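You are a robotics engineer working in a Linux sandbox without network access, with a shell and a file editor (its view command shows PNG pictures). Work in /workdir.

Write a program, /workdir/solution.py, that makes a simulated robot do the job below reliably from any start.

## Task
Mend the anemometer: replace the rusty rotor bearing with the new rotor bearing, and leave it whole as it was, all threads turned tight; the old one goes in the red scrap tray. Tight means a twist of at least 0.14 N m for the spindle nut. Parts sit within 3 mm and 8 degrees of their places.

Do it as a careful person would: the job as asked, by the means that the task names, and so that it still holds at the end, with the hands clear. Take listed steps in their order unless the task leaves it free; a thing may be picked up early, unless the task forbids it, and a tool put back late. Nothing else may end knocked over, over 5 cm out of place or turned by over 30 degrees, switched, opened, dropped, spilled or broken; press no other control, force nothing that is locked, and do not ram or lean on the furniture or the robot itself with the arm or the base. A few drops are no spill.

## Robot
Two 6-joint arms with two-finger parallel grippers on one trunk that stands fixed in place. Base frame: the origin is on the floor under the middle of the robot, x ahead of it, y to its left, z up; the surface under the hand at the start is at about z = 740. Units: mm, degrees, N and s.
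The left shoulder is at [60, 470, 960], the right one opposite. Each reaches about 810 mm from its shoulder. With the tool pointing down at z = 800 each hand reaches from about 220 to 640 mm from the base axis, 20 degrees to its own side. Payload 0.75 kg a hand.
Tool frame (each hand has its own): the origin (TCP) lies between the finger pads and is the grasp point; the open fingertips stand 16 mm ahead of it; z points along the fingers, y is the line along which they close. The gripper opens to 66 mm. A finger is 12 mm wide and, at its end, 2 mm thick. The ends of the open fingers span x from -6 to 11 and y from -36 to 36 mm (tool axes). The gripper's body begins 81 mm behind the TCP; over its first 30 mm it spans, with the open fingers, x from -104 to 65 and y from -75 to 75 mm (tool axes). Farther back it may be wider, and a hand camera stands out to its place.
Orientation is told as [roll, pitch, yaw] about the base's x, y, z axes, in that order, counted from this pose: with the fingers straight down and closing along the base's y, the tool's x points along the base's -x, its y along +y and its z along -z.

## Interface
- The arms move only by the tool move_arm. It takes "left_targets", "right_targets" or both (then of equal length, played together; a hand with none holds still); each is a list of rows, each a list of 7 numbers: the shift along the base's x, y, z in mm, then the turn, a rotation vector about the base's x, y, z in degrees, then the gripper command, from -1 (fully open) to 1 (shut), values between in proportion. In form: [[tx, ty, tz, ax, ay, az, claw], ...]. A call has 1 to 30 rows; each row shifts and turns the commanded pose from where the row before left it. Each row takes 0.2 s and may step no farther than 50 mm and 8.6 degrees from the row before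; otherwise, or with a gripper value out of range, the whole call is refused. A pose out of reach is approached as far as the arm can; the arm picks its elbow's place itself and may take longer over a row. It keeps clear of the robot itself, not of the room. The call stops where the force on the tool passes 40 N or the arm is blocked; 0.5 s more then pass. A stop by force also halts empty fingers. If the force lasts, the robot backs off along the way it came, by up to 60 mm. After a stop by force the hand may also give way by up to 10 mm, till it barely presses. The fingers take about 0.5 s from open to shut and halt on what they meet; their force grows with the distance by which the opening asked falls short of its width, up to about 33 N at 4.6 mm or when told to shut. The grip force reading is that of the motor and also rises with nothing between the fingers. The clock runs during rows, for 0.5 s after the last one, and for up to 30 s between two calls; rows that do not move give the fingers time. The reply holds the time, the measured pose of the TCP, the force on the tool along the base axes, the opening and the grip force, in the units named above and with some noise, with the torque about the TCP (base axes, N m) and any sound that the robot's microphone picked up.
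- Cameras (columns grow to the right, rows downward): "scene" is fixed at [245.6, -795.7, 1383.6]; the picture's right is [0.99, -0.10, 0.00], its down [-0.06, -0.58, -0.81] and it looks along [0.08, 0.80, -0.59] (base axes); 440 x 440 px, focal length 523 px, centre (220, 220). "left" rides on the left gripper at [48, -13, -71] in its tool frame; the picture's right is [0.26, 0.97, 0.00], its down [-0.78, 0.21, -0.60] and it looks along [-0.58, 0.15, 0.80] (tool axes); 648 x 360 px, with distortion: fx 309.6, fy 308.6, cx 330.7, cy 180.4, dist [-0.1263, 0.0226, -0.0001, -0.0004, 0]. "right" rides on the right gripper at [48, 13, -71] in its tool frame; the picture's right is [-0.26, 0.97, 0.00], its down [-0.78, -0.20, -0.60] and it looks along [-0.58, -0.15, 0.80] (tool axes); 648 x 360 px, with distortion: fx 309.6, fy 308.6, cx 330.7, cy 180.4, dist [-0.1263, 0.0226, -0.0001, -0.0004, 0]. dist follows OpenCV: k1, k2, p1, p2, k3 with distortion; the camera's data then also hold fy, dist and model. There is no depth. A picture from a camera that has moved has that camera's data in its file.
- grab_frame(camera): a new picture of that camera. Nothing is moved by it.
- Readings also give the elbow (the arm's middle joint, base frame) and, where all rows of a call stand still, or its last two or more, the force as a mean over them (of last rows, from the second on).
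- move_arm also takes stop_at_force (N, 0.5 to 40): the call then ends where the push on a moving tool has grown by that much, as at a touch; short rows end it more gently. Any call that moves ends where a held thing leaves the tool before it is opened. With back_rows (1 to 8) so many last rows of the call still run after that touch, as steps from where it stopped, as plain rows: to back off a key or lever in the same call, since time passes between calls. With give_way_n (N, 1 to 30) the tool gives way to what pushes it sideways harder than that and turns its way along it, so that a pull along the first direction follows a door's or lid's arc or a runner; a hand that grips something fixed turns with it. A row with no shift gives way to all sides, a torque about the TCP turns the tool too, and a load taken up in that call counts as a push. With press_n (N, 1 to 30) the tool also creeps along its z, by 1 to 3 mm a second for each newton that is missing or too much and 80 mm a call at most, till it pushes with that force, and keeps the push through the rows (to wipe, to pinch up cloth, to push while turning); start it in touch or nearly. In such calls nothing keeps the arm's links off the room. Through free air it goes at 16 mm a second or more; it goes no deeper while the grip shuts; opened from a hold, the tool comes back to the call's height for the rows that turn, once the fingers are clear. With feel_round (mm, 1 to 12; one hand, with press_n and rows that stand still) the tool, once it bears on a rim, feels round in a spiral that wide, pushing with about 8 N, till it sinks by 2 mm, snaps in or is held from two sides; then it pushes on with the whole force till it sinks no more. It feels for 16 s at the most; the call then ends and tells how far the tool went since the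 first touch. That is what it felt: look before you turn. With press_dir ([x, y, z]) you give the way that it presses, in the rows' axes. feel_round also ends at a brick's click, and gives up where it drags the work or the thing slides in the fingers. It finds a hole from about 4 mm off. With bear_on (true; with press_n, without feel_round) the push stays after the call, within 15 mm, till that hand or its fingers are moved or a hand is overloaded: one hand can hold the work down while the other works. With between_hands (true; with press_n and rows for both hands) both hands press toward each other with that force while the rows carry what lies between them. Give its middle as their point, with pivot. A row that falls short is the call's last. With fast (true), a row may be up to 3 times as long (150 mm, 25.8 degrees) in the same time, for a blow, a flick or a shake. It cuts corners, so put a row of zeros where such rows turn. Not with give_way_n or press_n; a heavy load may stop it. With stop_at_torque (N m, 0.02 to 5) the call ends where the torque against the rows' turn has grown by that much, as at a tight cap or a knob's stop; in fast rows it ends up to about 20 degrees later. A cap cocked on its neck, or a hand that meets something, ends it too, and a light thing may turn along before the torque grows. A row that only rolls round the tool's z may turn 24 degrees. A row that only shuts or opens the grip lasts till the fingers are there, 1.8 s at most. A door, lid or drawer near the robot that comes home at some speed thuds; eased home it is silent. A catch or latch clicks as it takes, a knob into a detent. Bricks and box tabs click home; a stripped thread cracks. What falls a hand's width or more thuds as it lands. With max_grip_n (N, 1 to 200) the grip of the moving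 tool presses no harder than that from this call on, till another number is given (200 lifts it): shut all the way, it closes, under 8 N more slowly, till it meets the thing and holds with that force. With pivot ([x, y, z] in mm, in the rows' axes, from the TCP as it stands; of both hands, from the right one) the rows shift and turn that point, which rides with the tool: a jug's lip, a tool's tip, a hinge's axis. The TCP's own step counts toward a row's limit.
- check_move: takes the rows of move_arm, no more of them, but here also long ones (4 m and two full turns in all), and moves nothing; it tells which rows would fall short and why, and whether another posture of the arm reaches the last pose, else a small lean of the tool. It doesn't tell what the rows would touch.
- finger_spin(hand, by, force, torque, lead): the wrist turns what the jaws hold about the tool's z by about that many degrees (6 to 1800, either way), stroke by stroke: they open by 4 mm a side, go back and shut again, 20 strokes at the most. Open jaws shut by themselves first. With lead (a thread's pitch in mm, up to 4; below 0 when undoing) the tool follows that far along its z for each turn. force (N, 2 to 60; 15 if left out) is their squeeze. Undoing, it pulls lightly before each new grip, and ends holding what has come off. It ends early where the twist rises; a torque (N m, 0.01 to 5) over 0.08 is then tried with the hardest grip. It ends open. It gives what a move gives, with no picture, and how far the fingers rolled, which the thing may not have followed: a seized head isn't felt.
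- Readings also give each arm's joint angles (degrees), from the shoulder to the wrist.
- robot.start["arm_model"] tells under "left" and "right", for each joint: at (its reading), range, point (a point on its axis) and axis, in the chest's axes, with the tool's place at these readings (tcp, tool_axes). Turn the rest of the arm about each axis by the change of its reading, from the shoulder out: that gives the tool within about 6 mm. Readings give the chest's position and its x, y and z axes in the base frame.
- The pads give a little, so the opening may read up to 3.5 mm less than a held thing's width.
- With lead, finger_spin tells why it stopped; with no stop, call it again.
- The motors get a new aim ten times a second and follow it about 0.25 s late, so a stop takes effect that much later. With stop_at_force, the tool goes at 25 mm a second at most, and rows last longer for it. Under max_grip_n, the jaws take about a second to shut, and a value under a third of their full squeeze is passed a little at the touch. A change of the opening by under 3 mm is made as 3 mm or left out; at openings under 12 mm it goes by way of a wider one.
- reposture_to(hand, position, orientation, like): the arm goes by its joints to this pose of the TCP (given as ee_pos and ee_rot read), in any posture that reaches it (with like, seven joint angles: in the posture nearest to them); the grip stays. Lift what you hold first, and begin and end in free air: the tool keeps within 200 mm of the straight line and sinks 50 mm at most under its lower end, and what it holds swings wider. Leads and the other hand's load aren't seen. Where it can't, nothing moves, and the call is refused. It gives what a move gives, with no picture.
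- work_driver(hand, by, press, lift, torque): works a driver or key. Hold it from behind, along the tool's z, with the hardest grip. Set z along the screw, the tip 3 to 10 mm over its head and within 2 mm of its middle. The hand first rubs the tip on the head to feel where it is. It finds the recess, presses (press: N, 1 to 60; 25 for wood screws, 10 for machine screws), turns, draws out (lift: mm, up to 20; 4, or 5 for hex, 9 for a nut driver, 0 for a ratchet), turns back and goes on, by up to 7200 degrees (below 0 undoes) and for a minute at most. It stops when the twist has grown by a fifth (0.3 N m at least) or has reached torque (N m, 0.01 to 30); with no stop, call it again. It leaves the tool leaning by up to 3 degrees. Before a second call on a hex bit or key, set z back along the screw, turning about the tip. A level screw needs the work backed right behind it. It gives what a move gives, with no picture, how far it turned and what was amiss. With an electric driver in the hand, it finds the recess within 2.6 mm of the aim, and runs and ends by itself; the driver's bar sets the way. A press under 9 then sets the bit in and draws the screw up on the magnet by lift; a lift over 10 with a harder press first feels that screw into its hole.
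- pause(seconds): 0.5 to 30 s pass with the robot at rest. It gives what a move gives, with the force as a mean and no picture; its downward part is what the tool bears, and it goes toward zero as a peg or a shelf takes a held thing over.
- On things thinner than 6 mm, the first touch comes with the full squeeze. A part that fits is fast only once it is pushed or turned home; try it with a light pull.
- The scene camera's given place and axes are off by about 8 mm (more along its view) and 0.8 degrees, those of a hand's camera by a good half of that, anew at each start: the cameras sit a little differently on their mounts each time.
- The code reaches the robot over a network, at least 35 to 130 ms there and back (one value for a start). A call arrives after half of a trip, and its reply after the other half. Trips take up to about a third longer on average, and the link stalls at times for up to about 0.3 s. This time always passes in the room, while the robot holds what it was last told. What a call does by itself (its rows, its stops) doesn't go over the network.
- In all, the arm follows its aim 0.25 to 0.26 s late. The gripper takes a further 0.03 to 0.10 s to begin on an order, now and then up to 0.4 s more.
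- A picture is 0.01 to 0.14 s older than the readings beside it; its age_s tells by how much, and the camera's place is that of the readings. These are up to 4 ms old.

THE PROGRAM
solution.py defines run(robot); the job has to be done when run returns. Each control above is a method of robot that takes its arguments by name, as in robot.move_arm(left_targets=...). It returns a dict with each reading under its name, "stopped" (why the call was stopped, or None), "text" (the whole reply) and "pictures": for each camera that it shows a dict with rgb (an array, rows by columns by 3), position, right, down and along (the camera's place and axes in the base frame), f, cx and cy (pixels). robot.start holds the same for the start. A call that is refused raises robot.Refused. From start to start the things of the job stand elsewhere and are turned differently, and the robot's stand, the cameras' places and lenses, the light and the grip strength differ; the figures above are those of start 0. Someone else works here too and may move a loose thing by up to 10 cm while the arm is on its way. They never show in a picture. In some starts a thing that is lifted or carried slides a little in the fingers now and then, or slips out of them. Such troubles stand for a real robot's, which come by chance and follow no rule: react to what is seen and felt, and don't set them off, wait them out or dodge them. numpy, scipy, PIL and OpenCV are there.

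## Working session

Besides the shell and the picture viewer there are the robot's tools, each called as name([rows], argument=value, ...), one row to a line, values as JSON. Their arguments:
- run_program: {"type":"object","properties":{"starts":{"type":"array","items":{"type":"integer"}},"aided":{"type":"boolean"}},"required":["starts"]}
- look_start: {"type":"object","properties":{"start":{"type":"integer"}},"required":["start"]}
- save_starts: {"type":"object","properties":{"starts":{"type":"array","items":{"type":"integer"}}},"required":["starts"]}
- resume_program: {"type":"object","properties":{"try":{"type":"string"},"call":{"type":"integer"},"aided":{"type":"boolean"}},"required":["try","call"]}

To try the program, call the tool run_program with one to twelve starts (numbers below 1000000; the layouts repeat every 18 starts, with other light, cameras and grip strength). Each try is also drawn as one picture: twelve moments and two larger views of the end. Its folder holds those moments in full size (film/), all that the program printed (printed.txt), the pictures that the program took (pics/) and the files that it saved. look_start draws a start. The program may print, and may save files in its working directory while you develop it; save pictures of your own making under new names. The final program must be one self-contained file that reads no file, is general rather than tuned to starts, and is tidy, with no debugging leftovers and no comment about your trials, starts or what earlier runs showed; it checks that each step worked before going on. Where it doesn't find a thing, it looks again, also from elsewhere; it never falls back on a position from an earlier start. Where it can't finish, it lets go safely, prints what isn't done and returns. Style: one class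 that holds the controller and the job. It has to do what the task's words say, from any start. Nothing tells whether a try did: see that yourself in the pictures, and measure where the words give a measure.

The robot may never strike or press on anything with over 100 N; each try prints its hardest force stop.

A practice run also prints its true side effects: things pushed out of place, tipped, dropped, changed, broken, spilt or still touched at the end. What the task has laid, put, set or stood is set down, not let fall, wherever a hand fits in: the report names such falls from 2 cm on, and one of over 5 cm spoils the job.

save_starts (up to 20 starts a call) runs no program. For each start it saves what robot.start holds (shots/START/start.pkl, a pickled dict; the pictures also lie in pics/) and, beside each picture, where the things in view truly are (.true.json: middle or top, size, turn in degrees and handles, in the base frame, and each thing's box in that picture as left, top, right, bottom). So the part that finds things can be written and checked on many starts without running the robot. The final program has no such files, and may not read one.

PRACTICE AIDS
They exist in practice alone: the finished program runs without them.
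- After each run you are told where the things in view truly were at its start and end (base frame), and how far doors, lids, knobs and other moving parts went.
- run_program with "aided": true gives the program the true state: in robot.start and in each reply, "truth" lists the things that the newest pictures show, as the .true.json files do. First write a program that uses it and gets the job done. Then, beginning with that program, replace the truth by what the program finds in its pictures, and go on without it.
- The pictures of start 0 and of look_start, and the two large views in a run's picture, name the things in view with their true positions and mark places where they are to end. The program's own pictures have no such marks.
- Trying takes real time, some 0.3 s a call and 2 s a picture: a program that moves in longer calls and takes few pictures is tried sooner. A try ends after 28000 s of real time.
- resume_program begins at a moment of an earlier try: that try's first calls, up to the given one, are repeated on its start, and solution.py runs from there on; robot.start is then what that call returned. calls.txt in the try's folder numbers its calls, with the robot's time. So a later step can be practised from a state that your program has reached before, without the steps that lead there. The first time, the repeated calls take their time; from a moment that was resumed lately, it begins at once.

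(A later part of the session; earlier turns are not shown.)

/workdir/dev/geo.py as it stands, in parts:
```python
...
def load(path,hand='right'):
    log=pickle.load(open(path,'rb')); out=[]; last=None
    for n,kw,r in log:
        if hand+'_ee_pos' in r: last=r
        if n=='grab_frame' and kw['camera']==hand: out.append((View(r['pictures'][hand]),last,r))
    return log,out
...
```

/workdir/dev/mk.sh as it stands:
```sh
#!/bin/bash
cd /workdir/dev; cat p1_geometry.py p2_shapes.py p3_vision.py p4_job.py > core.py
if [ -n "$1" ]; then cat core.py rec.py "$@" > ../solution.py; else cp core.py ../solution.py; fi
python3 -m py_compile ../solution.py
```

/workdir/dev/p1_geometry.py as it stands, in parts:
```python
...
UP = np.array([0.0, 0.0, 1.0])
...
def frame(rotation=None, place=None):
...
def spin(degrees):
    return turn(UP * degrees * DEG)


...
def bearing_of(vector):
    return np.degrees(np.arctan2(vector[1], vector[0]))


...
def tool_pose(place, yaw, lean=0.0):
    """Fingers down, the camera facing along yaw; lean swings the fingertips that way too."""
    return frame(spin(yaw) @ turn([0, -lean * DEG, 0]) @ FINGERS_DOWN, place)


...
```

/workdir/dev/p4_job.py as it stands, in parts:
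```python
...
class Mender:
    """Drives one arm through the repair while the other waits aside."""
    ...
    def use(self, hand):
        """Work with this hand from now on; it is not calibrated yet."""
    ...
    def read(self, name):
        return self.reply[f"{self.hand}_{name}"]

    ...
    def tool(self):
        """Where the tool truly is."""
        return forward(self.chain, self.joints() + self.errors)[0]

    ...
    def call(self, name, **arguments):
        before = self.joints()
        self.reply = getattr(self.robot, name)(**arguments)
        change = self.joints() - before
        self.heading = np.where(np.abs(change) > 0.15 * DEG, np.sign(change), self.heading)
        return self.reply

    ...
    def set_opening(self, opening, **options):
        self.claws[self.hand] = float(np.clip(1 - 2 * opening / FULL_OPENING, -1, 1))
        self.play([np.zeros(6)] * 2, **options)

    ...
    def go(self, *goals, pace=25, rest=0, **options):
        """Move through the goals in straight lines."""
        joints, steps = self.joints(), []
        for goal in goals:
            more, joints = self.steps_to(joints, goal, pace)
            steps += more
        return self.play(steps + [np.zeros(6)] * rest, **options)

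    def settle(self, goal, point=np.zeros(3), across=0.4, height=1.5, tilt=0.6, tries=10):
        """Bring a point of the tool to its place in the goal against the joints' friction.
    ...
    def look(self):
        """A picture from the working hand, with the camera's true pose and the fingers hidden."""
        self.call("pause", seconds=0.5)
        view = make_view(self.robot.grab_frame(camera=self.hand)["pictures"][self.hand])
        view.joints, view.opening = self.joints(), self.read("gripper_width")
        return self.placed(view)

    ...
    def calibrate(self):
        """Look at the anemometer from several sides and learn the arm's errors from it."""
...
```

```bash
cd /workdir/dev; cat p3_vision.py p4_job.py; cat rec.py e1.py
```

```text
# ---------------------------------------------------------------------------------------------
# Pictures
# ---------------------------------------------------------------------------------------------


def make_view(picture):
    """A picture as brightness and warmth, balanced so that its grey parts are a middle grey."""
    rgb = np.asarray(picture["rgb"], np.float32)
    bright = rgb.mean(2)
    grey = (np.ptp(rgb, axis=2) < 0.25 * bright) & (bright > np.percentile(bright, 45))
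    rgb = rgb * (125 / np.median(rgb[grey] if grey.any() else rgb.reshape(-1, 3) + 1, axis=0))
    axes = np.transpose([picture["right"], picture["down"], picture["along"]])
    return SimpleNamespace(
        rgb=rgb, tones=np.dstack([rgb.mean(2), rgb[..., 0] - rgb[..., 2]]),
        focal=np.array([picture["f"], picture.get("fy", picture["f"])]),
        centre=np.array([picture["cx"], picture["cy"]]),
        distortion=np.array(picture.get("dist", np.zeros(5)), float),
        pose=frame(squared_up(axes), picture["position"]), hidden=np.zeros(bright.shape, np.uint8),
    )


def project(view, points):
    """Pixels of points in the camera's frame."""
    flat = points[..., :2] / np.maximum(points[..., 2:], 1.0)
    x, y = flat[..., :1], flat[..., 1:]
    r2 = np.minimum(x * x + y * y, 2.5)
    k1, k2, p1, p2, k3 = view.distortion
    skew = np.concatenate([2 * p1 * x * y + p2 * (r2 + 2 * x * x), p1 * (r2 + 2 * y * y) + 2 * p2 * x * y], -1)
    return (flat * (1 + r2 * (k1 + r2 * (k2 + r2 * k3))) + skew) * view.focal + view.centre


def pixels_of(view, points):
    """Pixels of points in the base frame."""
    return project(view, apply(inverse(view.pose), points))


def rays_of(view, pixels):
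    """Directions in the base frame in which these pixels look."""
    pixels = np.asarray(pixels, float)
    rays = np.concatenate([(pixels - view.centre) / view.focal, np.ones_like(pixels[..., :1])], -1)
    for _ in range(12):
        rays[..., :2] += (pixels - project(view, rays)) / view.focal
    return unit(rays @ view.pose[:3, :3].T)


def at_height(view, pixels, height):
    rays, eye = rays_of(view, pixels), view.pose[:3, 3]
    return eye + rays * (height - eye[2]) / np.minimum(rays[..., 2:], -1e-3)


def sample(image, pixels):
    grid = np.float32(pixels).reshape(len(pixels), -1, 2)
    values = cv2.remap(image, grid, None, cv2.INTER_LINEAR, borderMode=cv2.BORDER_REPLICATE)
    return values.reshape(pixels.shape[:-1] + image.shape[2:])


def in_sight(view, pixels):
    rows, columns = view.hidden.shape
    u, v = np.moveaxis(np.clip(pixels, -1, 10000).astype(int), -1, 0)
    inside = (u > 3) & (u < columns - 4) & (v > 3) & (v < rows - 4)
    return inside & (view.hidden[np.clip(v, 0, rows - 1), np.clip(u, 0, columns - 1)] == 0)


def hide(view, points, margin=3):
    """Leave out of all fits what lies behind the hull of these points of the base frame."""
    hull = cv2.convexHull(np.int32(np.clip(pixels_of(view, points), -3000, 3000)))
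    cv2.fillConvexPoly(view.hidden, hull, 1)
    cv2.polylines(view.hidden, [hull], True, 1, 2 * margin)


def without(view, solids):
    """The same view with these solids of the base frame left out."""
    view = SimpleNamespace(**{**vars(view), "hidden": view.hidden.copy()})
    for solid in solids:
        lines = contours(solid._replace(rims=(True, True)), view.pose[:3, 3], 4)
        hide(view, np.vstack([points for points, _ in lines]))
    return view


def lay_out(view, edges, pose):
    """Where the edges of a thing at this pose fall in the picture, and their normals there."""
    pixels = pixels_of(view, apply(pose, edges.points))
    along = unit(pixels_of(view, apply(pose, edges.points + 0.1 * edges.tangents)) - pixels)
    normals = np.stack([-along[:, 1], along[:, 0]], 1)
    ahead = pixels_of(view, apply(pose, edges.points + 0.1 * edges.across)) - pixels
    return pixels, along, normals * np.sign((ahead * normals).sum(1))[:, None]


def edge_strength(slopes, contrast):
    """How well slopes of brightness and warmth match the contrast that is expected."""
    bright, warm = contrast[..., 0], contrast[..., 1]
    unsigned = np.where(warm == 0, 1.0, 0.4) * np.abs(slopes[..., 0])
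    return np.where(bright == 0, unsigned, bright * slopes[..., 0]) + warm * slopes[..., 1]


def nearest_edges(view, pixels, along, normals, contrast, reach):
    """How far along each normal the picture's edge lies, and whether there is one."""
    steps = np.arange(-reach - 1, reach + 1.01, 0.5)
    line = pixels[:, None] + steps[None, :, None] * normals[:, None]
    tones = np.mean([sample(view.tones, line + k * along[:, None]) for k in (-1, 0, 1)], axis=0)
    strength = edge_strength(tones[:, 2:] - tones[:, :-2], contrast[:, None])
    before, here, after, steps = strength[:, :-2], strength[:, 1:-1], strength[:, 2:], steps[2:-2]
    peak = (here >= before) & (here > after) & (here > 5)
    merit = np.where(peak, np.sqrt(np.abs(here)) * np.exp(-0.5 * (steps / reach) ** 2), 0)
    best = (np.arange(len(pixels)), merit.argmax(1))
    bend = np.minimum(before[best] - 2 * here[best] + after[best], -1e-6)
    return steps[best[1]] + 0.25 * np.clip((before[best] - after[best]) / bend, -1, 1), peak[best]


def edges_for(view, shape, pose, step):
    """A shape is a list of solids, or edges that are the same from everywhere."""
    if isinstance(shape, list):
        return visible_edges(shape, apply(inverse(pose), view.pose[:3, 3]), step)
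    return shape


def fit(view, shape, pose, prior, reaches=(6, 4, 3, 2, 2), expected=None):
    """Move the shape from this pose till its edges lie on the picture's.

    The prior is the information about the expected pose, in the thing's own axes. The result
    holds the pose, the share of edge points that met an edge, the share that was in sight, and
    the information that the picture gave.
    """
    expected = pose if expected is None else expected
    result = SimpleNamespace(pose=pose, match=0.0, shown=0.0, information=np.zeros((6, 6)))
    for reach in reaches:
        edges = edges_for(view, shape, pose, 1.5 if isinstance(shape, list) and len(shape) > 6 else 0.8)
        pixels, along, normals = lay_out(view, edges, pose)
        shown = in_sight(view, pixels)
        if shown.sum() < 15:
            return result
        pixels, along, normals, points = pixels[shown], along[shown], normals[shown], edges.points[shown]
        distance, found = nearest_edges(view, pixels, along, normals, edges.contrast[shown], reach)
        nudges = np.diag([1e-2] * 3 + [1e-4] * 3)
        jacobian = np.transpose([
            ((pixels_of(view, apply(pose @ twist(nudge), points)) - pixels) * normals).sum(1) / nudge.max()
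            for nudge in nudges])
        pull, step = prior @ offset(inverse(pose) @ expected, np.eye(4)), np.zeros(6)
        for _ in range(6):
            residual = distance - jacobian @ step
            weight = found / (1 + (4 * residual / reach) ** 2) / reach
            information = jacobian.T @ (jacobian * weight[:, None])
            step = np.linalg.solve(information + prior, jacobian.T @ (weight * distance) + pull)
        pose = pose @ twist(step)
    close = found & (np.abs(distance - jacobian @ step) < 0.8)
    return SimpleNamespace(pose=pose, match=close.mean(), shown=shown.mean(), information=information)


def likely_poses(view, shape, poses, radius, step, count=3):
    """Slide the shape level from each of the poses; gives the places that match the edges best."""
    eye = view.pose[:3, 3]
    blur = max(1.0, 0.45 * step * view.focal[0] / np.linalg.norm(poses[0][:3, 3] - eye))
    smooth = cv2.GaussianBlur(view.tones, (0, 0), blur)
    slopes = np.dstack([cv2.Sobel(smooth, -1, 1, 0), cv2.Sobel(smooth, -1, 0, 1)]) * (blur / 8)
    tiles = int(np.ceil(radius / 40))
    half = radius / tiles
    middles = (np.arange(tiles) * 2 + 1) * half - radius
    line = np.arange(-half, half + step / 2, step)
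    slides = np.stack(np.meshgrid(line, line, [0.0]), -1).reshape(-1, 3)
    found = []
    for pose in (shifted(pose, [x, y, 0]) for pose in poses for x in middles for y in middles):
        edges = edges_for(view, shape, pose, 5.0 if isinstance(shape, list) and len(shape) > 6 else 2.5)
        _, _, normals = lay_out(view, edges, pose)
        pixels = pixels_of(view, apply(pose, edges.points) + slides[:, None])
        shown = in_sight(view, pixels)
        if shown.any():
            slope = sample(slopes, pixels)
            strength = edge_strength(slope[..., :2] * normals[:, :1] + slope[..., 2:] * normals[:, 1:], edges.contrast)
            merit = (np.clip(strength, -10, 10) * shown).sum(1) / np.maximum(shown.sum(1), 0.6 * len(normals))
            found.append((merit.max(), shifted(pose, slides[merit.argmax()])))
    return [pose for _, pose in sorted(found, key=lambda entry: -entry[0])[:count]]


# ---------------------------------------------------------------------------------------------
# The controller and the job
# ---------------------------------------------------------------------------------------------


class Mender:
    """Drives one arm through the repair while the other waits aside."""

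    def __init__(self, robot):
        self.robot = robot
        self.reply = robot.start
        self.claws = {"left": -1.0, "right": -1.0}
        self.body = None
        self.stack = ["rusty bearing", "rotor", "cowl", "nut"]
        self.rotor_yaw = 0.0
        self.use("right")

    # -- readings -----------------------------------------------------------------------------

    def use(self, hand):
        """Work with this hand from now on; it is not calibrated yet."""
        start = self.robot.start
        self.hand = hand
        self.side = 1 if hand == "left" else -1
        self.chain = arm_chain(start, hand)
        self.shoulder = self.chain.points[1]
        self.errors = np.zeros(6)
        self.heading = np.zeros(6)
        self.given_mount = inverse(self.read_pose(start)) @ make_view(start["pictures"][hand]).pose
        self.mount = self.given_mount

    def read(self, name):
        return self.reply[f"{self.hand}_{name}"]

    def read_pose(self, reply):
        rotation = Rotation.from_euler("xyz", reply[self.hand + "_ee_rot"], degrees=True).as_matrix()
        return frame(rotation @ FINGERS_DOWN, reply[self.hand + "_ee_pos"])

    def joints(self):
        """The motors' angles, made finer by the reading of the tool's pose."""
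        coarse = np.radians(self.read("joint angles"))[JOINTS]
        pose, jacobian = forward(self.chain, coarse)
        weights = np.r_[[10.0] * 3, [25 / DEG] * 3]
        rows = np.vstack([jacobian * weights[:, None], np.eye(6) * 5 / DEG])
        miss = np.r_[offset(self.read_pose(self.reply), pose) * weights, np.zeros(6)]
        return coarse + np.linalg.lstsq(rows, miss, rcond=None)[0]

    def tool(self):
        """Where the tool truly is."""
        return forward(self.chain, self.joints() + self.errors)[0]

    # -- motion -------------------------------------------------------------------------------

    def call(self, name, **arguments):
        before = self.joints()
        self.reply = getattr(self.robot, name)(**arguments)
        change = self.joints() - before
        self.heading = np.where(np.abs(change) > 0.15 * DEG, np.sign(change), self.heading)
        return self.reply

    def play(self, steps, **options):
        """Send shifts and rotation vectors as rows; False if the robot stopped them."""
        rows = [[*map(float, step[:3]), *map(float, np.degrees(step[3:])), self.claws[self.hand]] for step in steps]
        for first in range(0, len(rows), 30):
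            if self.call("move_arm", **{self.hand + "_targets": rows[first:first + 30]}, **options)["stopped"]:
                return False
        return True

    def set_opening(self, opening, **options):
        self.claws[self.hand] = float(np.clip(1 - 2 * opening / FULL_OPENING, -1, 1))
        self.play([np.zeros(6)] * 2, **options)

    def joints_for(self, goal, near=None):
        """The motors' angles at which the tool truly stands at the goal; None if out of reach."""
        if near is None:
            direction = bearing_of(goal[:3, 3] - self.shoulder)
            roll = wrap(direction - bearing_of(-goal[:3, 0]))
            near = np.radians([-self.side * direction, 25, 70, 0, 85, -self.side * roll])
        joints = solve_joints(self.chain, goal, near)
        if joints is None:
            return None
        joints = joints - self.errors
        low, high = self.chain.limits.T
        margin = np.radians([5, 3, 12, 5, 3, 5])
        return joints if (joints > low + margin).all() and (joints < high - 3 * DEG).all() else None

    def steps_to(self, joints, goal, pace):
        """Rows that take the tool straight to the goal, and the joints there."""
        start = forward(self.chain, joints + self.errors)[0]
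        way = offset(goal, start)
        count = int(max(1, np.ceil(np.linalg.norm(way[:3]) / pace), np.ceil(np.linalg.norm(way[3:]) / (7 * DEG))))
        steps = []
        for share in np.arange(1, count + 1) / count:
            pose = frame(turn(way[3:] * share) @ start[:3, :3], start[:3, 3] + way[:3] * share)
            solved = solve_joints(self.chain, pose, joints + self.errors)
            if solved is None:
                raise RuntimeError("a place is out of the arm's reach")
            aim = solved - self.errors
            steps.append(offset(forward(self.chain, aim)[0], forward(self.chain, joints)[0]))
            joints = aim
        return steps, joints

    def go(self, *goals, pace=25, rest=0, **options):
        """Move through the goals in straight lines."""
        joints, steps = self.joints(), []
        for goal in goals:
            more, joints = self.steps_to(joints, goal, pace)
            steps += more
        return self.play(steps + [np.zeros(6)] * rest, **options)

    def settle(self, goal, point=np.zeros(3), across=0.4, height=1.5, tilt=0.6, tries=10):
        """Bring a point of the tool to its place in the goal against the joints' friction.

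        The big joints stick and have play, so they move only for what the wrist cannot do.
        """
        play = np.radians([0.3, 0.7, 0.8, 0.1, 0.05, 0.0])
        for _ in range(tries):
            joints = self.joints()
            pose, jacobian = forward(self.chain, joints + self.errors)
            miss = np.r_[apply(goal, point) - apply(pose, point), offset(goal, pose)[3:]]
            if np.hypot(*miss[:2]) < across and abs(miss[2]) < height and np.hypot(*miss[3:5]) < tilt * DEG \
                    and abs(miss[5]) < 2 * DEG:
                return True
            jacobian[:3] += np.cross(jacobian[3:].T, pose[:3, :3] @ point).T
            weights = 1 / np.array([across, across, height, tilt * DEG, tilt * DEG, 2 * DEG])
            options = []
            for big in ([], [0], [2], [0, 2], [1, 2], [0, 1, 2]):
                used, change = big + [3, 4, 5], np.zeros(6)
                change[used] = np.linalg.lstsq(jacobian[:, used] * weights[:, None], miss * weights, rcond=None)[0]
                left = np.linalg.norm((miss - jacobian @ change) * weights)
                options.append((max(left, 0.7) + 0.1 * len(big), len(options), change))
            change = min(options)[2]
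            backwards = (change * self.heading < 0) & (np.abs(change) > 0.02 * DEG)
            self.heading = np.where(backwards, -self.heading, self.heading)
            aim = joints + change + backwards * np.sign(change) * play
            step = offset(forward(self.chain, aim)[0], forward(self.chain, joints)[0])
            count = int(np.ceil(max(np.linalg.norm(step[:3]) / 8, np.linalg.norm(step[3:]) / (5 * DEG), 1)))
            self.play([step / count] * count + [np.zeros(6)])
        return False

    # -- looking ------------------------------------------------------------------------------

    def look(self):
        """A picture from the working hand, with the camera's true pose and the fingers hidden."""
        self.call("pause", seconds=0.5)
        view = make_view(self.robot.grab_frame(camera=self.hand)["pictures"][self.hand])
        view.joints, view.opening = self.joints(), self.read("gripper_width")
        return self.placed(view)

    def placed(self, view):
        view.tool = forward(self.chain, view.joints + self.errors)[0]
        view.pose = view.tool @ self.mount
        view.hidden[:] = 0
        for side in (-1, 1):
            hide(view, apply(view.tool, np.vstack(finger_lines(view.opening, side, 70))), 5)
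        return view

    def assembly(self):
        """The body with the parts that are on it, in the body's frame."""
        solids = list(SHAPES["body"])
        for name in self.stack:
            solids += moved(SHAPES[name], frame(spin(self.rotor_yaw), UP * SEATS[name]))
        return solids

    def fit_fingers(self, view):
        """The tool's pose in the camera's frame, from the outline of the fingers."""
        view = SimpleNamespace(**{**vars(view), "hidden": np.zeros_like(view.hidden)})
        edges, prior = finger_edges(view.opening), beliefs(6, 0.6)
        guesses = likely_poses(view, edges, [shifted(view.tool, UP * z) for z in range(-12, 13, 3)], 12, 1.0, 2)
        best = max((fit(view, edges, pose, prior, expected=view.tool) for pose in guesses), key=lambda f: f.match)
        best.pose = inverse(view.pose) @ best.pose
        return best

    def adjust(self, sightings, fingers):
        """Find the joints' errors, the camera's mount and the body's pose that explain the sightings."""
        body, mount = self.body, self.given_mount

        def weighed(seen, pose):
            scale = np.linalg.cholesky(seen.information + beliefs(50, 30)).T
            return scale @ offset(inverse(seen.pose) @ pose, np.eye(4))

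        def misses(x):
            camera, thing = mount @ twist(x[6:12]), body @ twist(x[12:])
            rows = [weighed(seen, inverse(forward(self.chain, seen.joints + x[:6])[0] @ camera) @ thing)
                    for seen in sightings]
            rows += [weighed(seen, inverse(camera)) for seen in fingers]
            lean = thing[:2, 2] / (0.1 * DEG)
            return np.r_[np.concatenate(rows) / 2, x[:12] / spread[:12], lean]

        spread = np.r_[0.01 * DEG, [2 * DEG] * 5, [5] * 3, [0.6 * DEG] * 3, [20] * 3, [3 * DEG] * 3]
        start = np.r_[self.errors, offset(inverse(mount) @ self.mount, np.eye(4)), np.zeros(6)]
        x = least_squares(misses, start, x_scale=spread, loss="soft_l1", f_scale=2, max_nfev=30).x
        self.errors, self.mount, self.body = x[:6], mount @ twist(x[6:12]), body @ twist(x[12:])
        return misses(x)

    def viewpoint(self, target, yaw, height, back):
        """A reachable pose from which the camera faces the target along yaw, or None."""
        place = target + spin(yaw) @ [-back, 0, 0] + UP * height
        for nearer in range(0, 81, 10):
            pose = tool_pose(place + nearer * unit((self.shoulder - place) * [1, 1, 0]), yaw)
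            if self.joints_for(pose) is not None:
                return pose
        return None

    def calibrate(self):
        """Look at the anemometer from several sides and learn the arm's errors from it."""
        outward = bearing_of(self.body[:3, 3] - self.shoulder)
        sightings, fingers = [], []
        for swing, height, back in ((0, 230, 90), (-45, 210, 60), (-70, 180, 10), (-15, 175, 15), (0, 190, 150),
                                    (45, 200, 70), (70, 180, 15), (20, 175, 40)):
            self.go(self.viewpoint(self.body[:3, 3], outward + swing, height, back))
            view = self.look()
            seen = self.fit_fingers(view)
            if seen.match > 0.75:
                fingers.append(seen)
            if not sightings:
                self.mount = inverse(seen.pose)
                view = self.placed(view)
            guesses = likely_poses(view, self.assembly(), [self.body], 36 if len(sightings) < 3 else 10, 3)
            found = fit(view, self.assembly(), guesses[0], beliefs(15, 5), (10, 8, 6, 4, 3, 2, 2))
            print("cal", swing, round(seen.match, 2), round(found.match, 2), round(found.shown, 2), (offset(found.pose, self.body) * [1, 1, 1, 57, 57, 57]).round(1))
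            if found.match > 0.7:
                sightings.append(SimpleNamespace(pose=inverse(view.pose) @ found.pose, joints=view.joints,
                                                 information=found.information))
                r = self.adjust(sightings, fingers)
        print("res", r.std(), np.degrees(self.errors).round(2), (offset(inverse(self.given_mount) @ self.mount, np.eye(4)) * [1, 1, 1, 57, 57, 57]).round(2), self.body[:3, 3].round(1))


import pickle
np.set_printoptions(precision=2,suppress=True,linewidth=170)
U=np.array([1,1,1,57.3,57.3,57.3])
class Rec:
    def __init__(s,robot):
        s._r=robot; s.start=robot.start; s.Refused=robot.Refused; s.log=[('start',{},s._strip(robot.start))]
    def _strip(s,r):
        o={k:v for k,v in r.items() if k!='pictures'}
        o['pictures']={c:{k:(cv2.imencode('.png',v[...,::-1])[1] if k=='rgb' else v) for k,v in p.items()} for c,p in r.get('pictures',{}).items()}
        return o
    def __getattr__(s,n):
        def f(**kw):
            r=getattr(s._r,n)(**kw); s.log.append((n,kw,s._strip(r))); return r
        return f
    def save(s): pickle.dump(s.log,open('log.pkl','wb'))
def truth(r,name):
    for t in r.get('truth',[]):
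        if t['name']==name: return t
def run(robot):
    robot=Rec(robot)
    try: job(robot)
    finally: robot.save()
def begin(robot):
    m=Mender(robot); b=truth(robot.start,'anemometer body')
    m.body=frame(spin(b['yaw']),[b['centre'][0],b['centre'][1],750])
    hand='right' if b['centre'][1]<0 else 'left'
    m.use('left' if hand=='right' else 'right'); m.go(tool_pose([280,380*m.side,1080],0))
    m.use(hand); m.calibrate(); return m
def job(robot):
    m=begin(robot); yaw=bearing_of(m.body[:3,3]-m.shoulder)
    orig=m.play
    rng=np.random.default_rng(0)
    for i in range(8):
        g=tool_pose(m.body[:3,3]+[*rng.uniform(-60,0,2)*[1,-m.side],175],yaw)
        m.go(shifted(g,UP*25)); m.go(g,pace=10); print('miss',offset(g,m.tool())*U)
        for k in range(10):
            if m.settle(g,UP*20,tries=1): break
            print('    ',k,offset(g@frame(None,UP*20),m.tool()@frame(None,UP*20))*U)
```

View /workdir/start0/pics/000_scene.png

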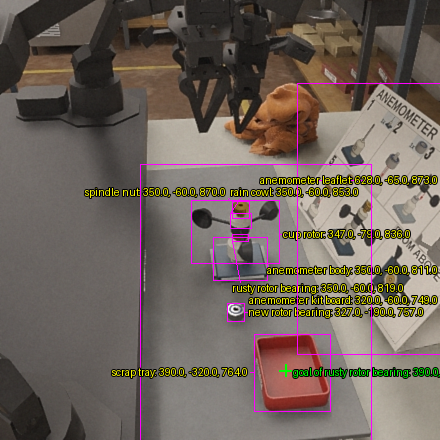

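```bash
cd /workdir; ls runs runs/006*; cat dev/mont.py; cat shots/0/pics/*scene*.true.json | head -c 3500
```

```text
runs:
002_start0
003_start0
003_start3
004_start0
004_start3
005_start3
006_start14
006_start3

runs/006_start14:
calls.txt
film
film.png
log.pkl
pics
printed.txt
solution.py

runs/006_start3:
calls.txt
film
film.png
log.pkl
pics
printed.txt
solution.py
import sys,cv2,numpy as np,glob,os
def mont(files,out,cols=2,scale=1.0):
    ims=[]
    for f in files:
        im=cv2.imread(f)
        if im.shape[:2]!=(360,648):
            h,w=im.shape[:2]; s=min(360/h,648/w); im2=cv2.resize(im,(int(w*s),int(h*s)),interpolation=cv2.INTER_AREA); im=np.zeros((360,648,3),np.uint8); im[:im2.shape[0],:im2.shape[1]]=im2
        im=cv2.resize(im,None,fx=scale,fy=scale,interpolation=cv2.INTER_CUBIC if scale>1 else cv2.INTER_AREA)
        cv2.putText(im,'/'.join(f.split('/')[-3:]).replace('/pics',''),(4,14),0,0.45,(0,255,255),1)
        ims.append(im)
    while len(ims)%cols: ims.append(np.zeros_like(ims[0]))
    cv2.imwrite(out,np.vstack([np.hstack(ims[i:i+cols]) for i in range(0,len(ims),cols)]))
if __name__=='__main__':
    mont(sys.argv[4:],sys.argv[1],int(sys.argv[2]),float(sys.argv[3]))
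{"time_s": 0.0, "things": [{"name": "new rotor bearing", "centre": [327.0, -190.0, 757.0], "size": [27.0, 27.0, 14.0], "yaw": -45.0, "tilt": 0, "foot_top_z": [750.0, 764.0], "box": [227, 303, 244, 321]}, {"name": "cup rotor", "centre": [347.0, -79.0, 836.0], "size": [144.0, 160.0, 42.0], "yaw": -90.0, "tilt": 0, "foot_top_z": [815.0, 857.0], "box": [191, 200, 279, 263]}, {"name": "rain cowl", "centre": [350.0, -60.0, 853.0], "size": [37.0, 37.0, 14.0], "yaw": -90.0, "tilt": 0, "foot_top_z": [846.0, 860.0], "box": [230, 213, 251, 228]}, {"name": "spindle nut", "centre": [350.0, -60.0, 870.0], "size": [26.0, 26.0, 20.0], "yaw": -90.0, "tilt": 0, "foot_top_z": [860.0, 880.0], "box": [232, 201, 249, 218]}, {"name": "rusty rotor bearing", "centre": [350.0, -60.0, 819.0], "size": [27.0, 27.0, 14.0], "yaw": -90.0, "tilt": 0, "foot_top_z": [812.0, 826.0], "box": [232, 234, 248, 241]}, {"name": "red scrap tray inside", "top": [390.0, -320.0, 754.0], "size": [98.0, 78.0], "yaw": -90.0}, {"name": "anemometer body", "centre": [350.0, -60.0, 811.0], "size": [90.0, 90.0, 121.0], "yaw": -90.0, "tilt": 0, "foot_top_z": [750.0, 871.0], "box": [213, 237, 267, 280]}, {"name": "anemometer kit board", "centre": [320.0, -60.0, 749.0], "size": [720.0, 320.0, 18.0], "yaw": -90.0, "tilt": 0, "foot_top_z": [740.0, 757.0], "box": [140, 164, 371, 440]}, {"name": "anemometer leaflet", "centre": [628.0, -65.0, 873.0], "size": [420.0, 193.0, 265.0], "yaw": -81.0, "tilt": 0, "foot_top_z": [740.0, 1005.0], "box": [297, 83, 440, 354]}, {"name": "scrap tray", "centre": [390.0, -320.0, 764.0], "size": [110.0, 90.0, 28.0], "yaw": -90.0, "tilt": 0, "foot_top_z": [750.0, 778.0], "box": [254, 334, 330, 411]}]}
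```

```bash
cd /workdir/dev; cat > rec.py <<'EOF'

import pickle, os, time, traceback
np.set_printoptions(precision=2,suppress=True,linewidth=170)
U=np.array([1,1,1,57.3,57.3,57.3])
_LOG=[]
def L(*a):
    _LOG.append(' '.join(str(round(x,2)) if isinstance(x,(float,np.floating)) else str(x) for x in a))
class Rec:
    def __init__(s,robot):
        s._r=robot; s.start=robot.start; s.Refused=robot.Refused; s.log=[('start',{},s._strip(robot.start))]
    def _strip(s,r):
        o={k:v for k,v in r.items() if k!='pictures'}
        o['pictures']={c:{k:(cv2.imencode('.png',v[...,::-1])[1] if k=='rgb' else v) for k,v in p.items()} for c,p in r.get('pictures',{}).items()}
        return o
    def __getattr__(s,n):
        def f(**kw):
            r=getattr(s._r,n)(**kw); s.log.append((n,kw,s._strip(r)))
            if r.get('stopped'): L('  #%d'%(len(s.log)-1),n,'STOPPED',r['stopped'])
            return r
        return f
    def save(s):
        pickle.dump(s.log,open('log.pkl','wb')); open('dbg.txt','w').write('\n'.join(_LOG)+'\n')
def truth(r,name):
    for t in r.get('truth',[]):
        if t['name']==name: return t
def keep(m,tag):
    d={k:v for k,v in vars(m).items() if k not in('robot','reply')}
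    pickle.dump(d,open('state_%s.pkl'%tag,'wb')); L('KEEP',tag,'call',len(m.robot.log)-1)
def restore(robot,path):
    m=Mender.__new__(Mender); vars(m).update(pickle.load(open(path,'rb'))); m.robot=robot; m.reply=robot.start
    if 'right_ee_pos' not in m.reply: m.reply=robot.pause(seconds=0.5)
    return m
def run(robot):
    robot=Rec(robot)
    try: job(robot)
    except Exception: L(traceback.format_exc()); print(traceback.format_exc()[-600:])
    finally: robot.save()
def begin(robot):
    m=Mender(robot); b=truth(robot.start,'anemometer body')
    m.body=frame(spin(b['yaw']),[b['centre'][0],b['centre'][1],750])
    hand='right' if b['centre'][1]<0 else 'left'
    m.use('left' if hand=='right' else 'right'); m.go(tool_pose([280,380*m.side,1080],0))
    m.use(hand); m.calibrate(); return m
def tr(m,*names):
    r=m.robot.grab_frame(camera='scene')
    for t in r.get('truth',[]):
        if any(n in t['name'] for n in names): L('   T',t['name'],t.get('centre'),'yaw',t.get('yaw'),'tilt',t.get('tilt'),t.get('foot_top_z'))
def st(m,tag):
    t=m.tool(); L(tag,'#%d'%(len(m.robot.log)-1),'t',m.reply['time_s'],'tool-body',t[:3,3]-m.body[:3,3],'z',-t[:2,2]*57.3,'yaw',bearing_of(-t[:3,0]),'F',np.array(m.read('force')),'T',np.array(m.read('torque')),'w',m.read('gripper_width'),'g',m.read('finger_force'))
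EOF
sed -i 's/            print("cal"/            L("cal"/; s/        print("res"/        L("res"/' p4_job.py
cat > e2.py <<'EOF'
def job(robot):
    m=begin(robot); yaw=bearing_of(m.body[:3,3]-m.shoulder)
    m.set_opening(46)
    g=tool_pose(m.body[:3,3]+[0,0,165],yaw)
    m.go(g); L(m.settle(g,UP*15,across=0.7,height=3,tilt=0.8)); st(m,'above'); m.look()
    g=tool_pose(m.body[:3,3]+[0,0,131],yaw)
    m.go(g,pace=8); st(m,'down'); L(m.settle(g,UP*5,across=0.7,height=2,tilt=0.8)); st(m,'down'); m.look()
    m.call('pause',seconds=0.5)
    keep(m,'nut')
    for k in range(4):
        r=m.call('finger_spin',hand=m.hand,by=-720,force=20,torque=0.6,lead=-1.25); L(r['text']); st(m,'spun')
        tr(m,'nut','rotor','body'); m.look()
        if m.read('gripper_width')<28: break
EOF
./mk.sh e2.py
```

```text
(no output)
```

run_program(starts=[3], aided=true)

```text
start 3: the program ran to its end; ended at 343 s after 58 calls; force stops 0; side effects: none; picture: runs/007_start3/film.png
truly, at the start (base frame, mm): new rotor bearing middle [341.0, -169.0, 757.0], turned 69.0 degrees; cup rotor middle [447.0, -79.0, 836.0], turned -90.0 degrees; rain cowl middle [450.0, -60.0, 853.0], turned -90.0 degrees; spindle nut middle [450.0, -60.0, 870.0], turned -90.0 degrees; rusty rotor bearing middle [450.0, -60.0, 819.0], turned -90.0 degrees; red scrap tray inside top [472.0, -237.0, 754.0], turned -94.0 degrees; scrap tray middle [472.0, -237.0, 764.0], turned -94.0 degrees; anemometer body middle [450.0, -60.0, 811.0], turned -90.0 degrees; anemometer kit board middle [420.0, -60.0, 749.0], turned -90.0 degrees; anemometer leaflet middle [698.0, -155.0, 873.0], turned -90.0 degrees
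truly, at the end (base frame, mm): new rotor bearing middle [341.0, -169.0, 757.0], turned 69.0 degrees; cup rotor middle [444.0, -41.0, 836.0], turned 118.0 degrees; rain cowl middle [450.0, -59.0, 853.0], turned 0.0 degrees; spindle nut middle [450.0, -60.0, 871.0], turned 152.0 degrees; rusty rotor bearing middle [450.0, -60.0, 819.0], turned -89.0 degrees; red scrap tray inside top [472.0, -237.0, 754.0], turned -94.0 degrees; anemometer body middle [450.0, -60.0, 811.0], turned -89.0 degrees; anemometer kit board middle [420.0, -60.0, 749.0], turned -90.0 degrees; scrap tray middle [472.0, -237.0, 764.0], turned -94.0 degrees; anemometer leaflet middle [698.0, -155.0, 873.0], turned -90.0 degrees
```

```bash
cd /workdir/runs/007_start3; cat dbg.txt | cut -c1-700; ls pics | tail -12; tail -30 calls.txt | cut -c1-160
```

```text
cal 0 0.92 0.97 0.91 [-5.8 -2.   1.6  0.8  1.6 -1.9]
cal -45 0.95 0.97 0.98 [-2.3  0.8 -0.1 -0.2  0.2 -0. ]
cal -70 0.86 0.93 0.71 [ 0.4 -0.2 -0.3  0.   0.1  0.2]
cal -15 1.0 0.91 0.94 [ 0.6  0.  -0.3 -0.1 -0.1  0.1]
cal 0 0.89 0.94 0.96 [-0.5  0.5  0.2  0.   0.1  0.1]
cal 45 0.91 0.95 0.96 [-0.  -1.8  0.4 -0.   0.2 -0. ]
cal 70 0.98 0.95 0.82 [-0.3 -0.6  0.2  0.1  0.2 -0. ]
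cal 20 0.96 0.97 0.87 [ 0.1  0.   0.3  0.2 -0.1  0. ]
res 0.83 [ 0.    0.21 -0.24 -1.8  -0.44 -1.22] [ 5.05 -3.21  5.39 -0.42  0.37  0.27] [456.2 -65.4 750.9]
True
above #30 t 37.3 tool-body [ -0.26  -0.06 164.95] z [0.03 0.02] yaw 45.87 F [-3.3 -2.3 -0.3] T [-0.13  0.07  0.05] w 45.9 g 0.0
down #33 t 40.0 tool-body [  2.7    1.51 137.76] z [-0.48 -0.49] yaw 45.65 F [0.7 1.  1.7] T [-0.14  0.1   0.  ] w 45.9 g 0.0
True
down #39 t 46.0 tool-body [  0.43   0.44 132.53] z [ 0.03 -0.26] yaw 45.76 F [-4.9 -6.3 -0.9] T [-0.09  0.18  0.01] w 45.9 g 0.1
KEEP nut call 42
time_s: 140.1
left_ee_pos: [279.0, 380.5, 1085.4]
left_ee_rot: [-0.9, -0.1, 0.1]
left_force: [-0.5, -0.1, 0.4]
left_mean force: [-0.12, -0.1, -0.07]
left_torque: [-0.02, 0.0, 0.03]
left_gripper_width: 66.0
left_finger_force: 0.0
left_joint angles: [21.5, -23.2, 0.0, 108.3, 0.8, 94.6, 21.6]
left_elbow: [0.9, 493.2, 1259.1]
right_ee_pos: [452.4, -60.4, 840.3]
right_ee_rot: [-1.2, -0.6, -139.2]
right_force: [2.7, 1.7, 0.6]
right_mean force: [2.24, 2.43, 0.65]
right_torque: [-0.12, 0.04, 0.02]
right_gripper_width: 66.0
right_finger_force: 0.0
right_joint angles: [45.8, 52.4, 0.0, 48.3, 1.3, 79.7, -175.3]
right_elbow: [250.9, -274.2, 1096.0]
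chest position: [0.3, 0.1, 960.0]
chest axes: [[1.0, 0.0, 0.0], [0.0, 1.0, 0.0], [0.0, 0.0, 1.0]]
fingers rolled: -245.0
strokes: 6
spun #43 t 140.1 tool-body [ 2.14  2.29 88.47] z [-0.34  0.4 ] yaw -137.66 F [2.7 1.7 0.6] T [-0.12  0.04  0.02] w 66.0 g 0.0
   T new rotor bearing [341.0, -169.0, 757.0] yaw 69.0 tilt 0 [750.0, 764.0]
   T cup rotor [447.0, -79.0, 836.0] yaw -88.0 tilt 0 [815.0, 857.0]
   T spindle nut [450.0, -60.0, 871.0] yaw 152.0 tilt 0 [861.0, 881.0]
   T rusty rotor bearing [450.0, -60.0, 819.0] yaw -89.0 tilt 0 [812.0, 826.0]
   T anemometer body [450.0, -60.0, 811.0] yaw -90.0 tilt 0 [750.0, 871.0]
time_s: 208.1
left_ee_pos: [279.0, 380.5, 1085.4]
left_ee_rot: [-0.9, -0.1, 0.0]
left_force: [-0.6, 0.0, -0.8]
left_mean force: [0.09, -0.07, -0.29]
left_torque: [0.02, 0.0, 0.01]
left_gripper_width: 66.0
left_finger_force: 0.0
left_joint angles: [21.5, -23.2, 0.0, 108.3, 0.8, 94.6, 21.6]
left_elbow: [0.9, 493.2, 1259.1]
right_ee_pos: [451.9, -61.4, 856.3]
right_ee_rot: [-0.4, -1.1, 176.6]
right_force: [-0.3, 0.0, 0.0]
right_mean force: [0.66, 0.82, -0.07]
right_torque: [-0.03, -0.07, 0.01]
right_gripper_width: 66.0
right_finger_force: 0.1
right_joint angles: [45.8, 51.2, 0.0, 47.5, 1.0, 81.7, -131.0]
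right_elbow: [249.1, -276.0, 1102.2]
chest position: [0.3, 0.1, 960.0]
chest axes: [[1.0, 0.0, 0.0], [0.0, 1.0, 0.0], [0.0, 0.0, 1.0]]
fingers rolled: -140.0
strokes: 3
spun #47 t 208.1 tool-body [  1.7    1.3  104.51] z [-0.51  0.47] yaw 178.09 F [-0.3  0.   0. ] T [-0.03 -0.07  0.01] w 66.0 g 0.1
   T new rotor bearing [341.0, -169.0, 757.0] yaw 69.0 tilt 0 [750.0, 764.0]
   T cup rotor [456.0, -78.0, 836.0] yaw -63.0 tilt 0 [815.0, 857.0]
   T spindle nut [450.0, -60.0, 871.0] yaw 152.0 tilt 0 [861.0, 881.0]
   T rusty rotor bearing [450.0, -60.0, 819.0] yaw -89.0 tilt 0 [812.0, 826.0]
   T anemometer body [450.0, -60.0, 811.0] yaw -89.0 tilt 0 [750.0, 871.0]
time_s: 278.0
left_ee_pos: [279.0, 380.5, 1085.4]
left_ee_rot: [-0.9, -0.1, 0.0]
left_force: [-0.1, -0.2, -0.5]
left_mean force: [0.0, -0.12, -0.03]
left_torque: [0.01, 0.01, 0.02]
left_gripper_width: 66.0
left_finger_force: 0.0
left_joint angles: [21.5, -23.2, 0.0, 108.3, 0.8, 94.6, 21.6]
left_elbow: [0.9, 493.2, 1259.1]
right_ee_pos: [450.9, -61.5, 856.1]
right_ee_rot: [0.0, -1.1, -164.2]
right_force: [5.0, 5.0, 0.5]
right_mean force: [4.66, 4.79, 0.7]
right_torque: [-0.13, 0.07, -0.02]
right_gripper_width: 66.0
right_finger_force: 0.2
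right_joint angles: [46.1, 51.6, 0.0, 46.8, 0.5, 82.5, -149.9]
right_elbow: [249.0, -274.1, 1100.2]
chest position: [0.3, 0.1, 960.0]
chest axes: [[1.0, 0.0, 0.0], [0.0, 1.0, 0.0], [0.0, 0.0, 1.0]]
fingers rolled: -258.0
strokes: 3
spun #51 t 278.0 tool-body [  0.72   1.22 104.35] z [-0.53  1.23] yaw -162.72 F [5.  5.  0.5] T [-0.13  0.07 -0.02] w 66.0 g 0.2
   T new rotor bearing [341.0, -169.0, 757.0] yaw 69.0 tilt 0 [750.0, 764.0]
   T cup rotor [469.0, -66.0, 836.0] yaw -9.0 tilt 0 [815.0, 857.0]
   T spindle nut [450.0, -60.0, 871.0] yaw 152.0 tilt 0 [861.0, 881.0]
   T rusty rotor bearing [450.0, -60.0, 819.0] yaw -89.0 tilt 0 [812.0, 826.0]
   T anemometer body [450.0, -60.0, 811.0] yaw -89.0 tilt 0 [750.0, 871.0]
time_s: 341.4
left_ee_pos: [279.0, 380.5, 1085.4]
left_ee_rot: [-0.9, -0.1, 0.0]
left_force: [-0.7, 0.0, -0.7]
left_mean force: [-0.22, 0.04, -0.2]
left_torque: [0.0, 0.02, 0.0]
left_gripper_width: 66.0
left_finger_force: 0.0
left_joint angles: [21.5, -23.2, 0.0, 108.3, 0.8, 94.6, 21.5]
left_elbow: [0.9, 493.2, 1259.1]
right_ee_pos: [448.1, -63.3, 858.6]
right_ee_rot: [0.0, -0.7, -138.3]
right_force: [4.4, 4.1, 0.3]
right_mean force: [5.22, 5.31, 1.01]
right_torque: [-0.13, 0.05, -0.01]
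right_gripper_width: 66.0
right_finger_force: 0.0
right_joint angles: [46.3, 50.1, 0.0, 49.1, 0.0, 81.3, -175.4]
right_elbow: [245.1, -276.0, 1106.9]
chest position: [0.3, 0.1, 960.0]
chest axes: [[1.0, 0.0, 0.0], [0.0, 1.0, 0.0], [0.0, 0.0, 1.0]]
fingers rolled: -147.0
strokes: 3
spun #55 t 341.4 tool-body [ -2.07  -0.53 106.92] z [-1.08  1.37] yaw -136.8 F [4.4 4.1 0.3] T [-0.13  0.05 -0.01] w 66.0 g 0.0
   T new rotor bearing [341.0, -169.0, 757.0] yaw 69.0 tilt 0 [750.0, 764.0]
   T cup rotor [444.0, -41.0, 836.0] yaw 118.0 tilt 0 [815.0, 857.0]
   T spindle nut [450.0, -60.0, 871.0] yaw 152.0 tilt 0 [861.0, 881.0]
   T rusty rotor bearing [450.0, -60.0, 819.0] yaw -89.0 tilt 0 [812.0, 826.0]
   T anemometer body [450.0, -60.0, 811.0] yaw -89.0 tilt 0 [750.0, 871.0]
058_scene.json
058_scene.png
060_right.json
060_right.png
063_scene.json
063_scene.png
065_right.json
065_right.png
068_scene.json
068_scene.png
070_right.json
070_right.png
29 36.1 s move_arm
30 37.3 s move_arm
31 38.3 s pause
32 38.4 s grab_frame
33 40.0 s move_arm
34 41.0 s move_arm
35 42.1 s move_arm
36 43.1 s move_arm
37 44.1 s move_arm
38 45.0 s move_arm
39 46.0 s move_arm
40 47.1 s pause
41 47.1 s grab_frame
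42 48.3 s pause
43 140.1 s finger_spin
44 140.1 s grab_frame
45 141.2 s pause
46 141.3 s grab_frame
47 208.1 s finger_spin
48 208.2 s grab_frame
49 209.2 s pause
50 209.3 s grab_frame
51 278.0 s finger_spin
52 278.1 s grab_frame
53 279.2 s pause
54 279.2 s grab_frame
55 341.4 s finger_spin
56 341.4 s grab_frame
57 342.5 s pause
58 342.6 s grab_frame
```

View /workdir/runs/007_start3/film.png

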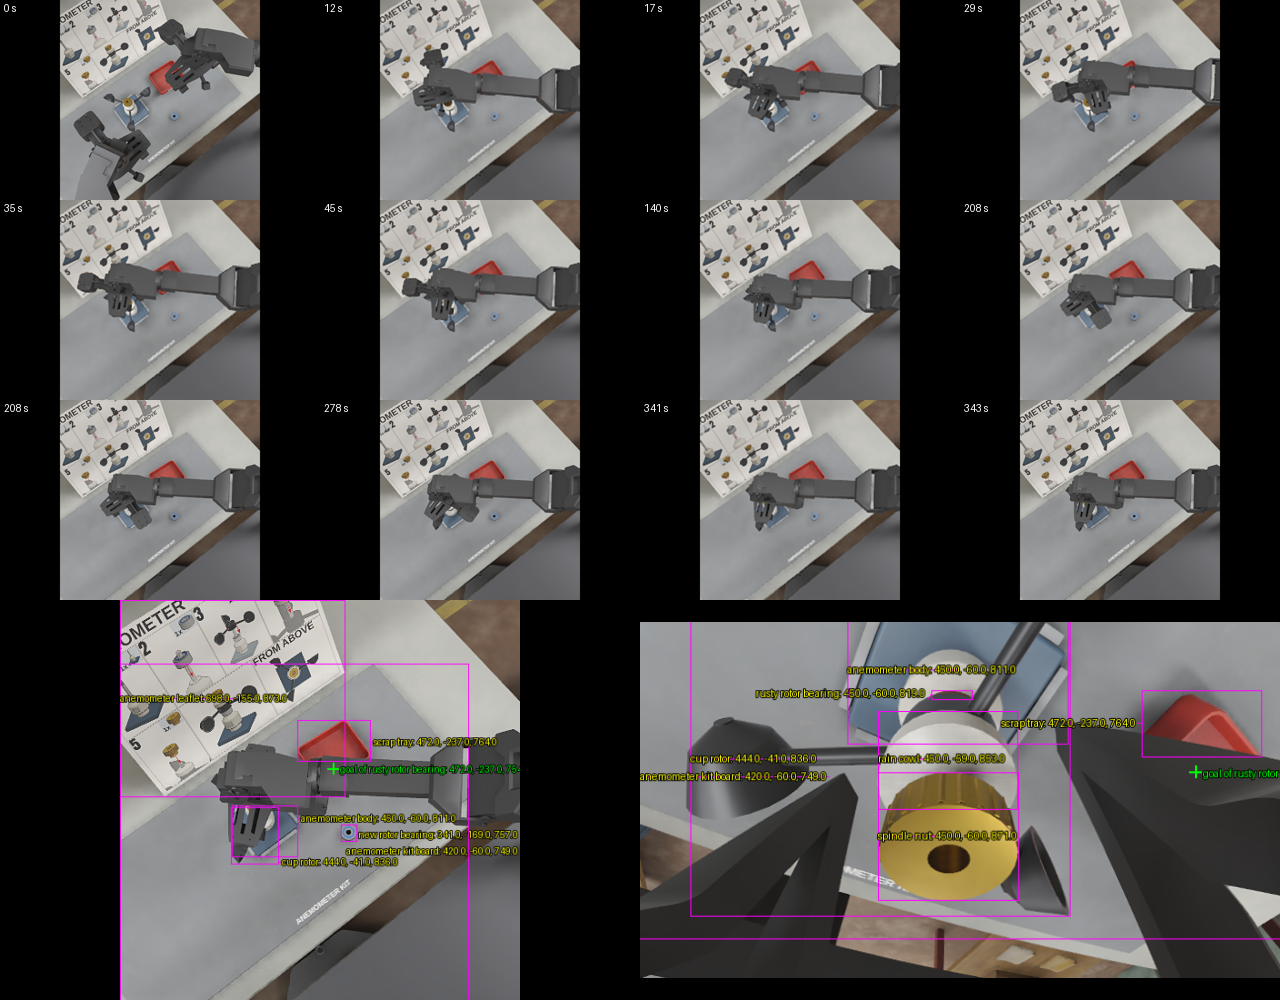

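```bash
cd /workdir/runs/007_start3; ls pics | grep png | tr '\n' ' '; python3 - <<'EOF'
import pickle
log=pickle.load(open('log.pkl','rb'))
r=log[43][2]
print({k:v for k,v in r.items() if k not in('text','truth') and not k.startswith('left')})
EOF
```

```text
000_left.png 000_right.png 000_scene.png 005_right.png 008_right.png 012_right.png 016_right.png 019_right.png 023_right.png 026_right.png 030_right.png 038_right.png 049_right.png 053_scene.png 055_right.png 058_scene.png 060_right.png 063_scene.png 065_right.png 068_scene.png 070_right.png {'stopped': None, 'time_s': 140.1, 'right_ee_pos': [452.4, -60.4, 840.3], 'right_ee_rot': [-1.2, -0.6, -139.2], 'right_force': [2.7, 1.7, 0.6], 'right_mean force': [2.24, 2.43, 0.65], 'right_torque': [-0.12, 0.04, 0.02], 'right_gripper_width': 66.0, 'right_finger_force': 0.0, 'right_joint angles': [45.8, 52.4, 0.0, 48.3, 1.3, 79.7, -175.3], 'right_elbow': [250.9, -274.2, 1096.0], 'chest position': [0.3, 0.1, 960.0], 'chest axes': [[1.0, 0.0, 0.0], [0.0, 1.0, 0.0], [0.0, 0.0, 1.0]], 'fingers rolled': -245.0, 'strokes': 6, 'pictures': {}}
```

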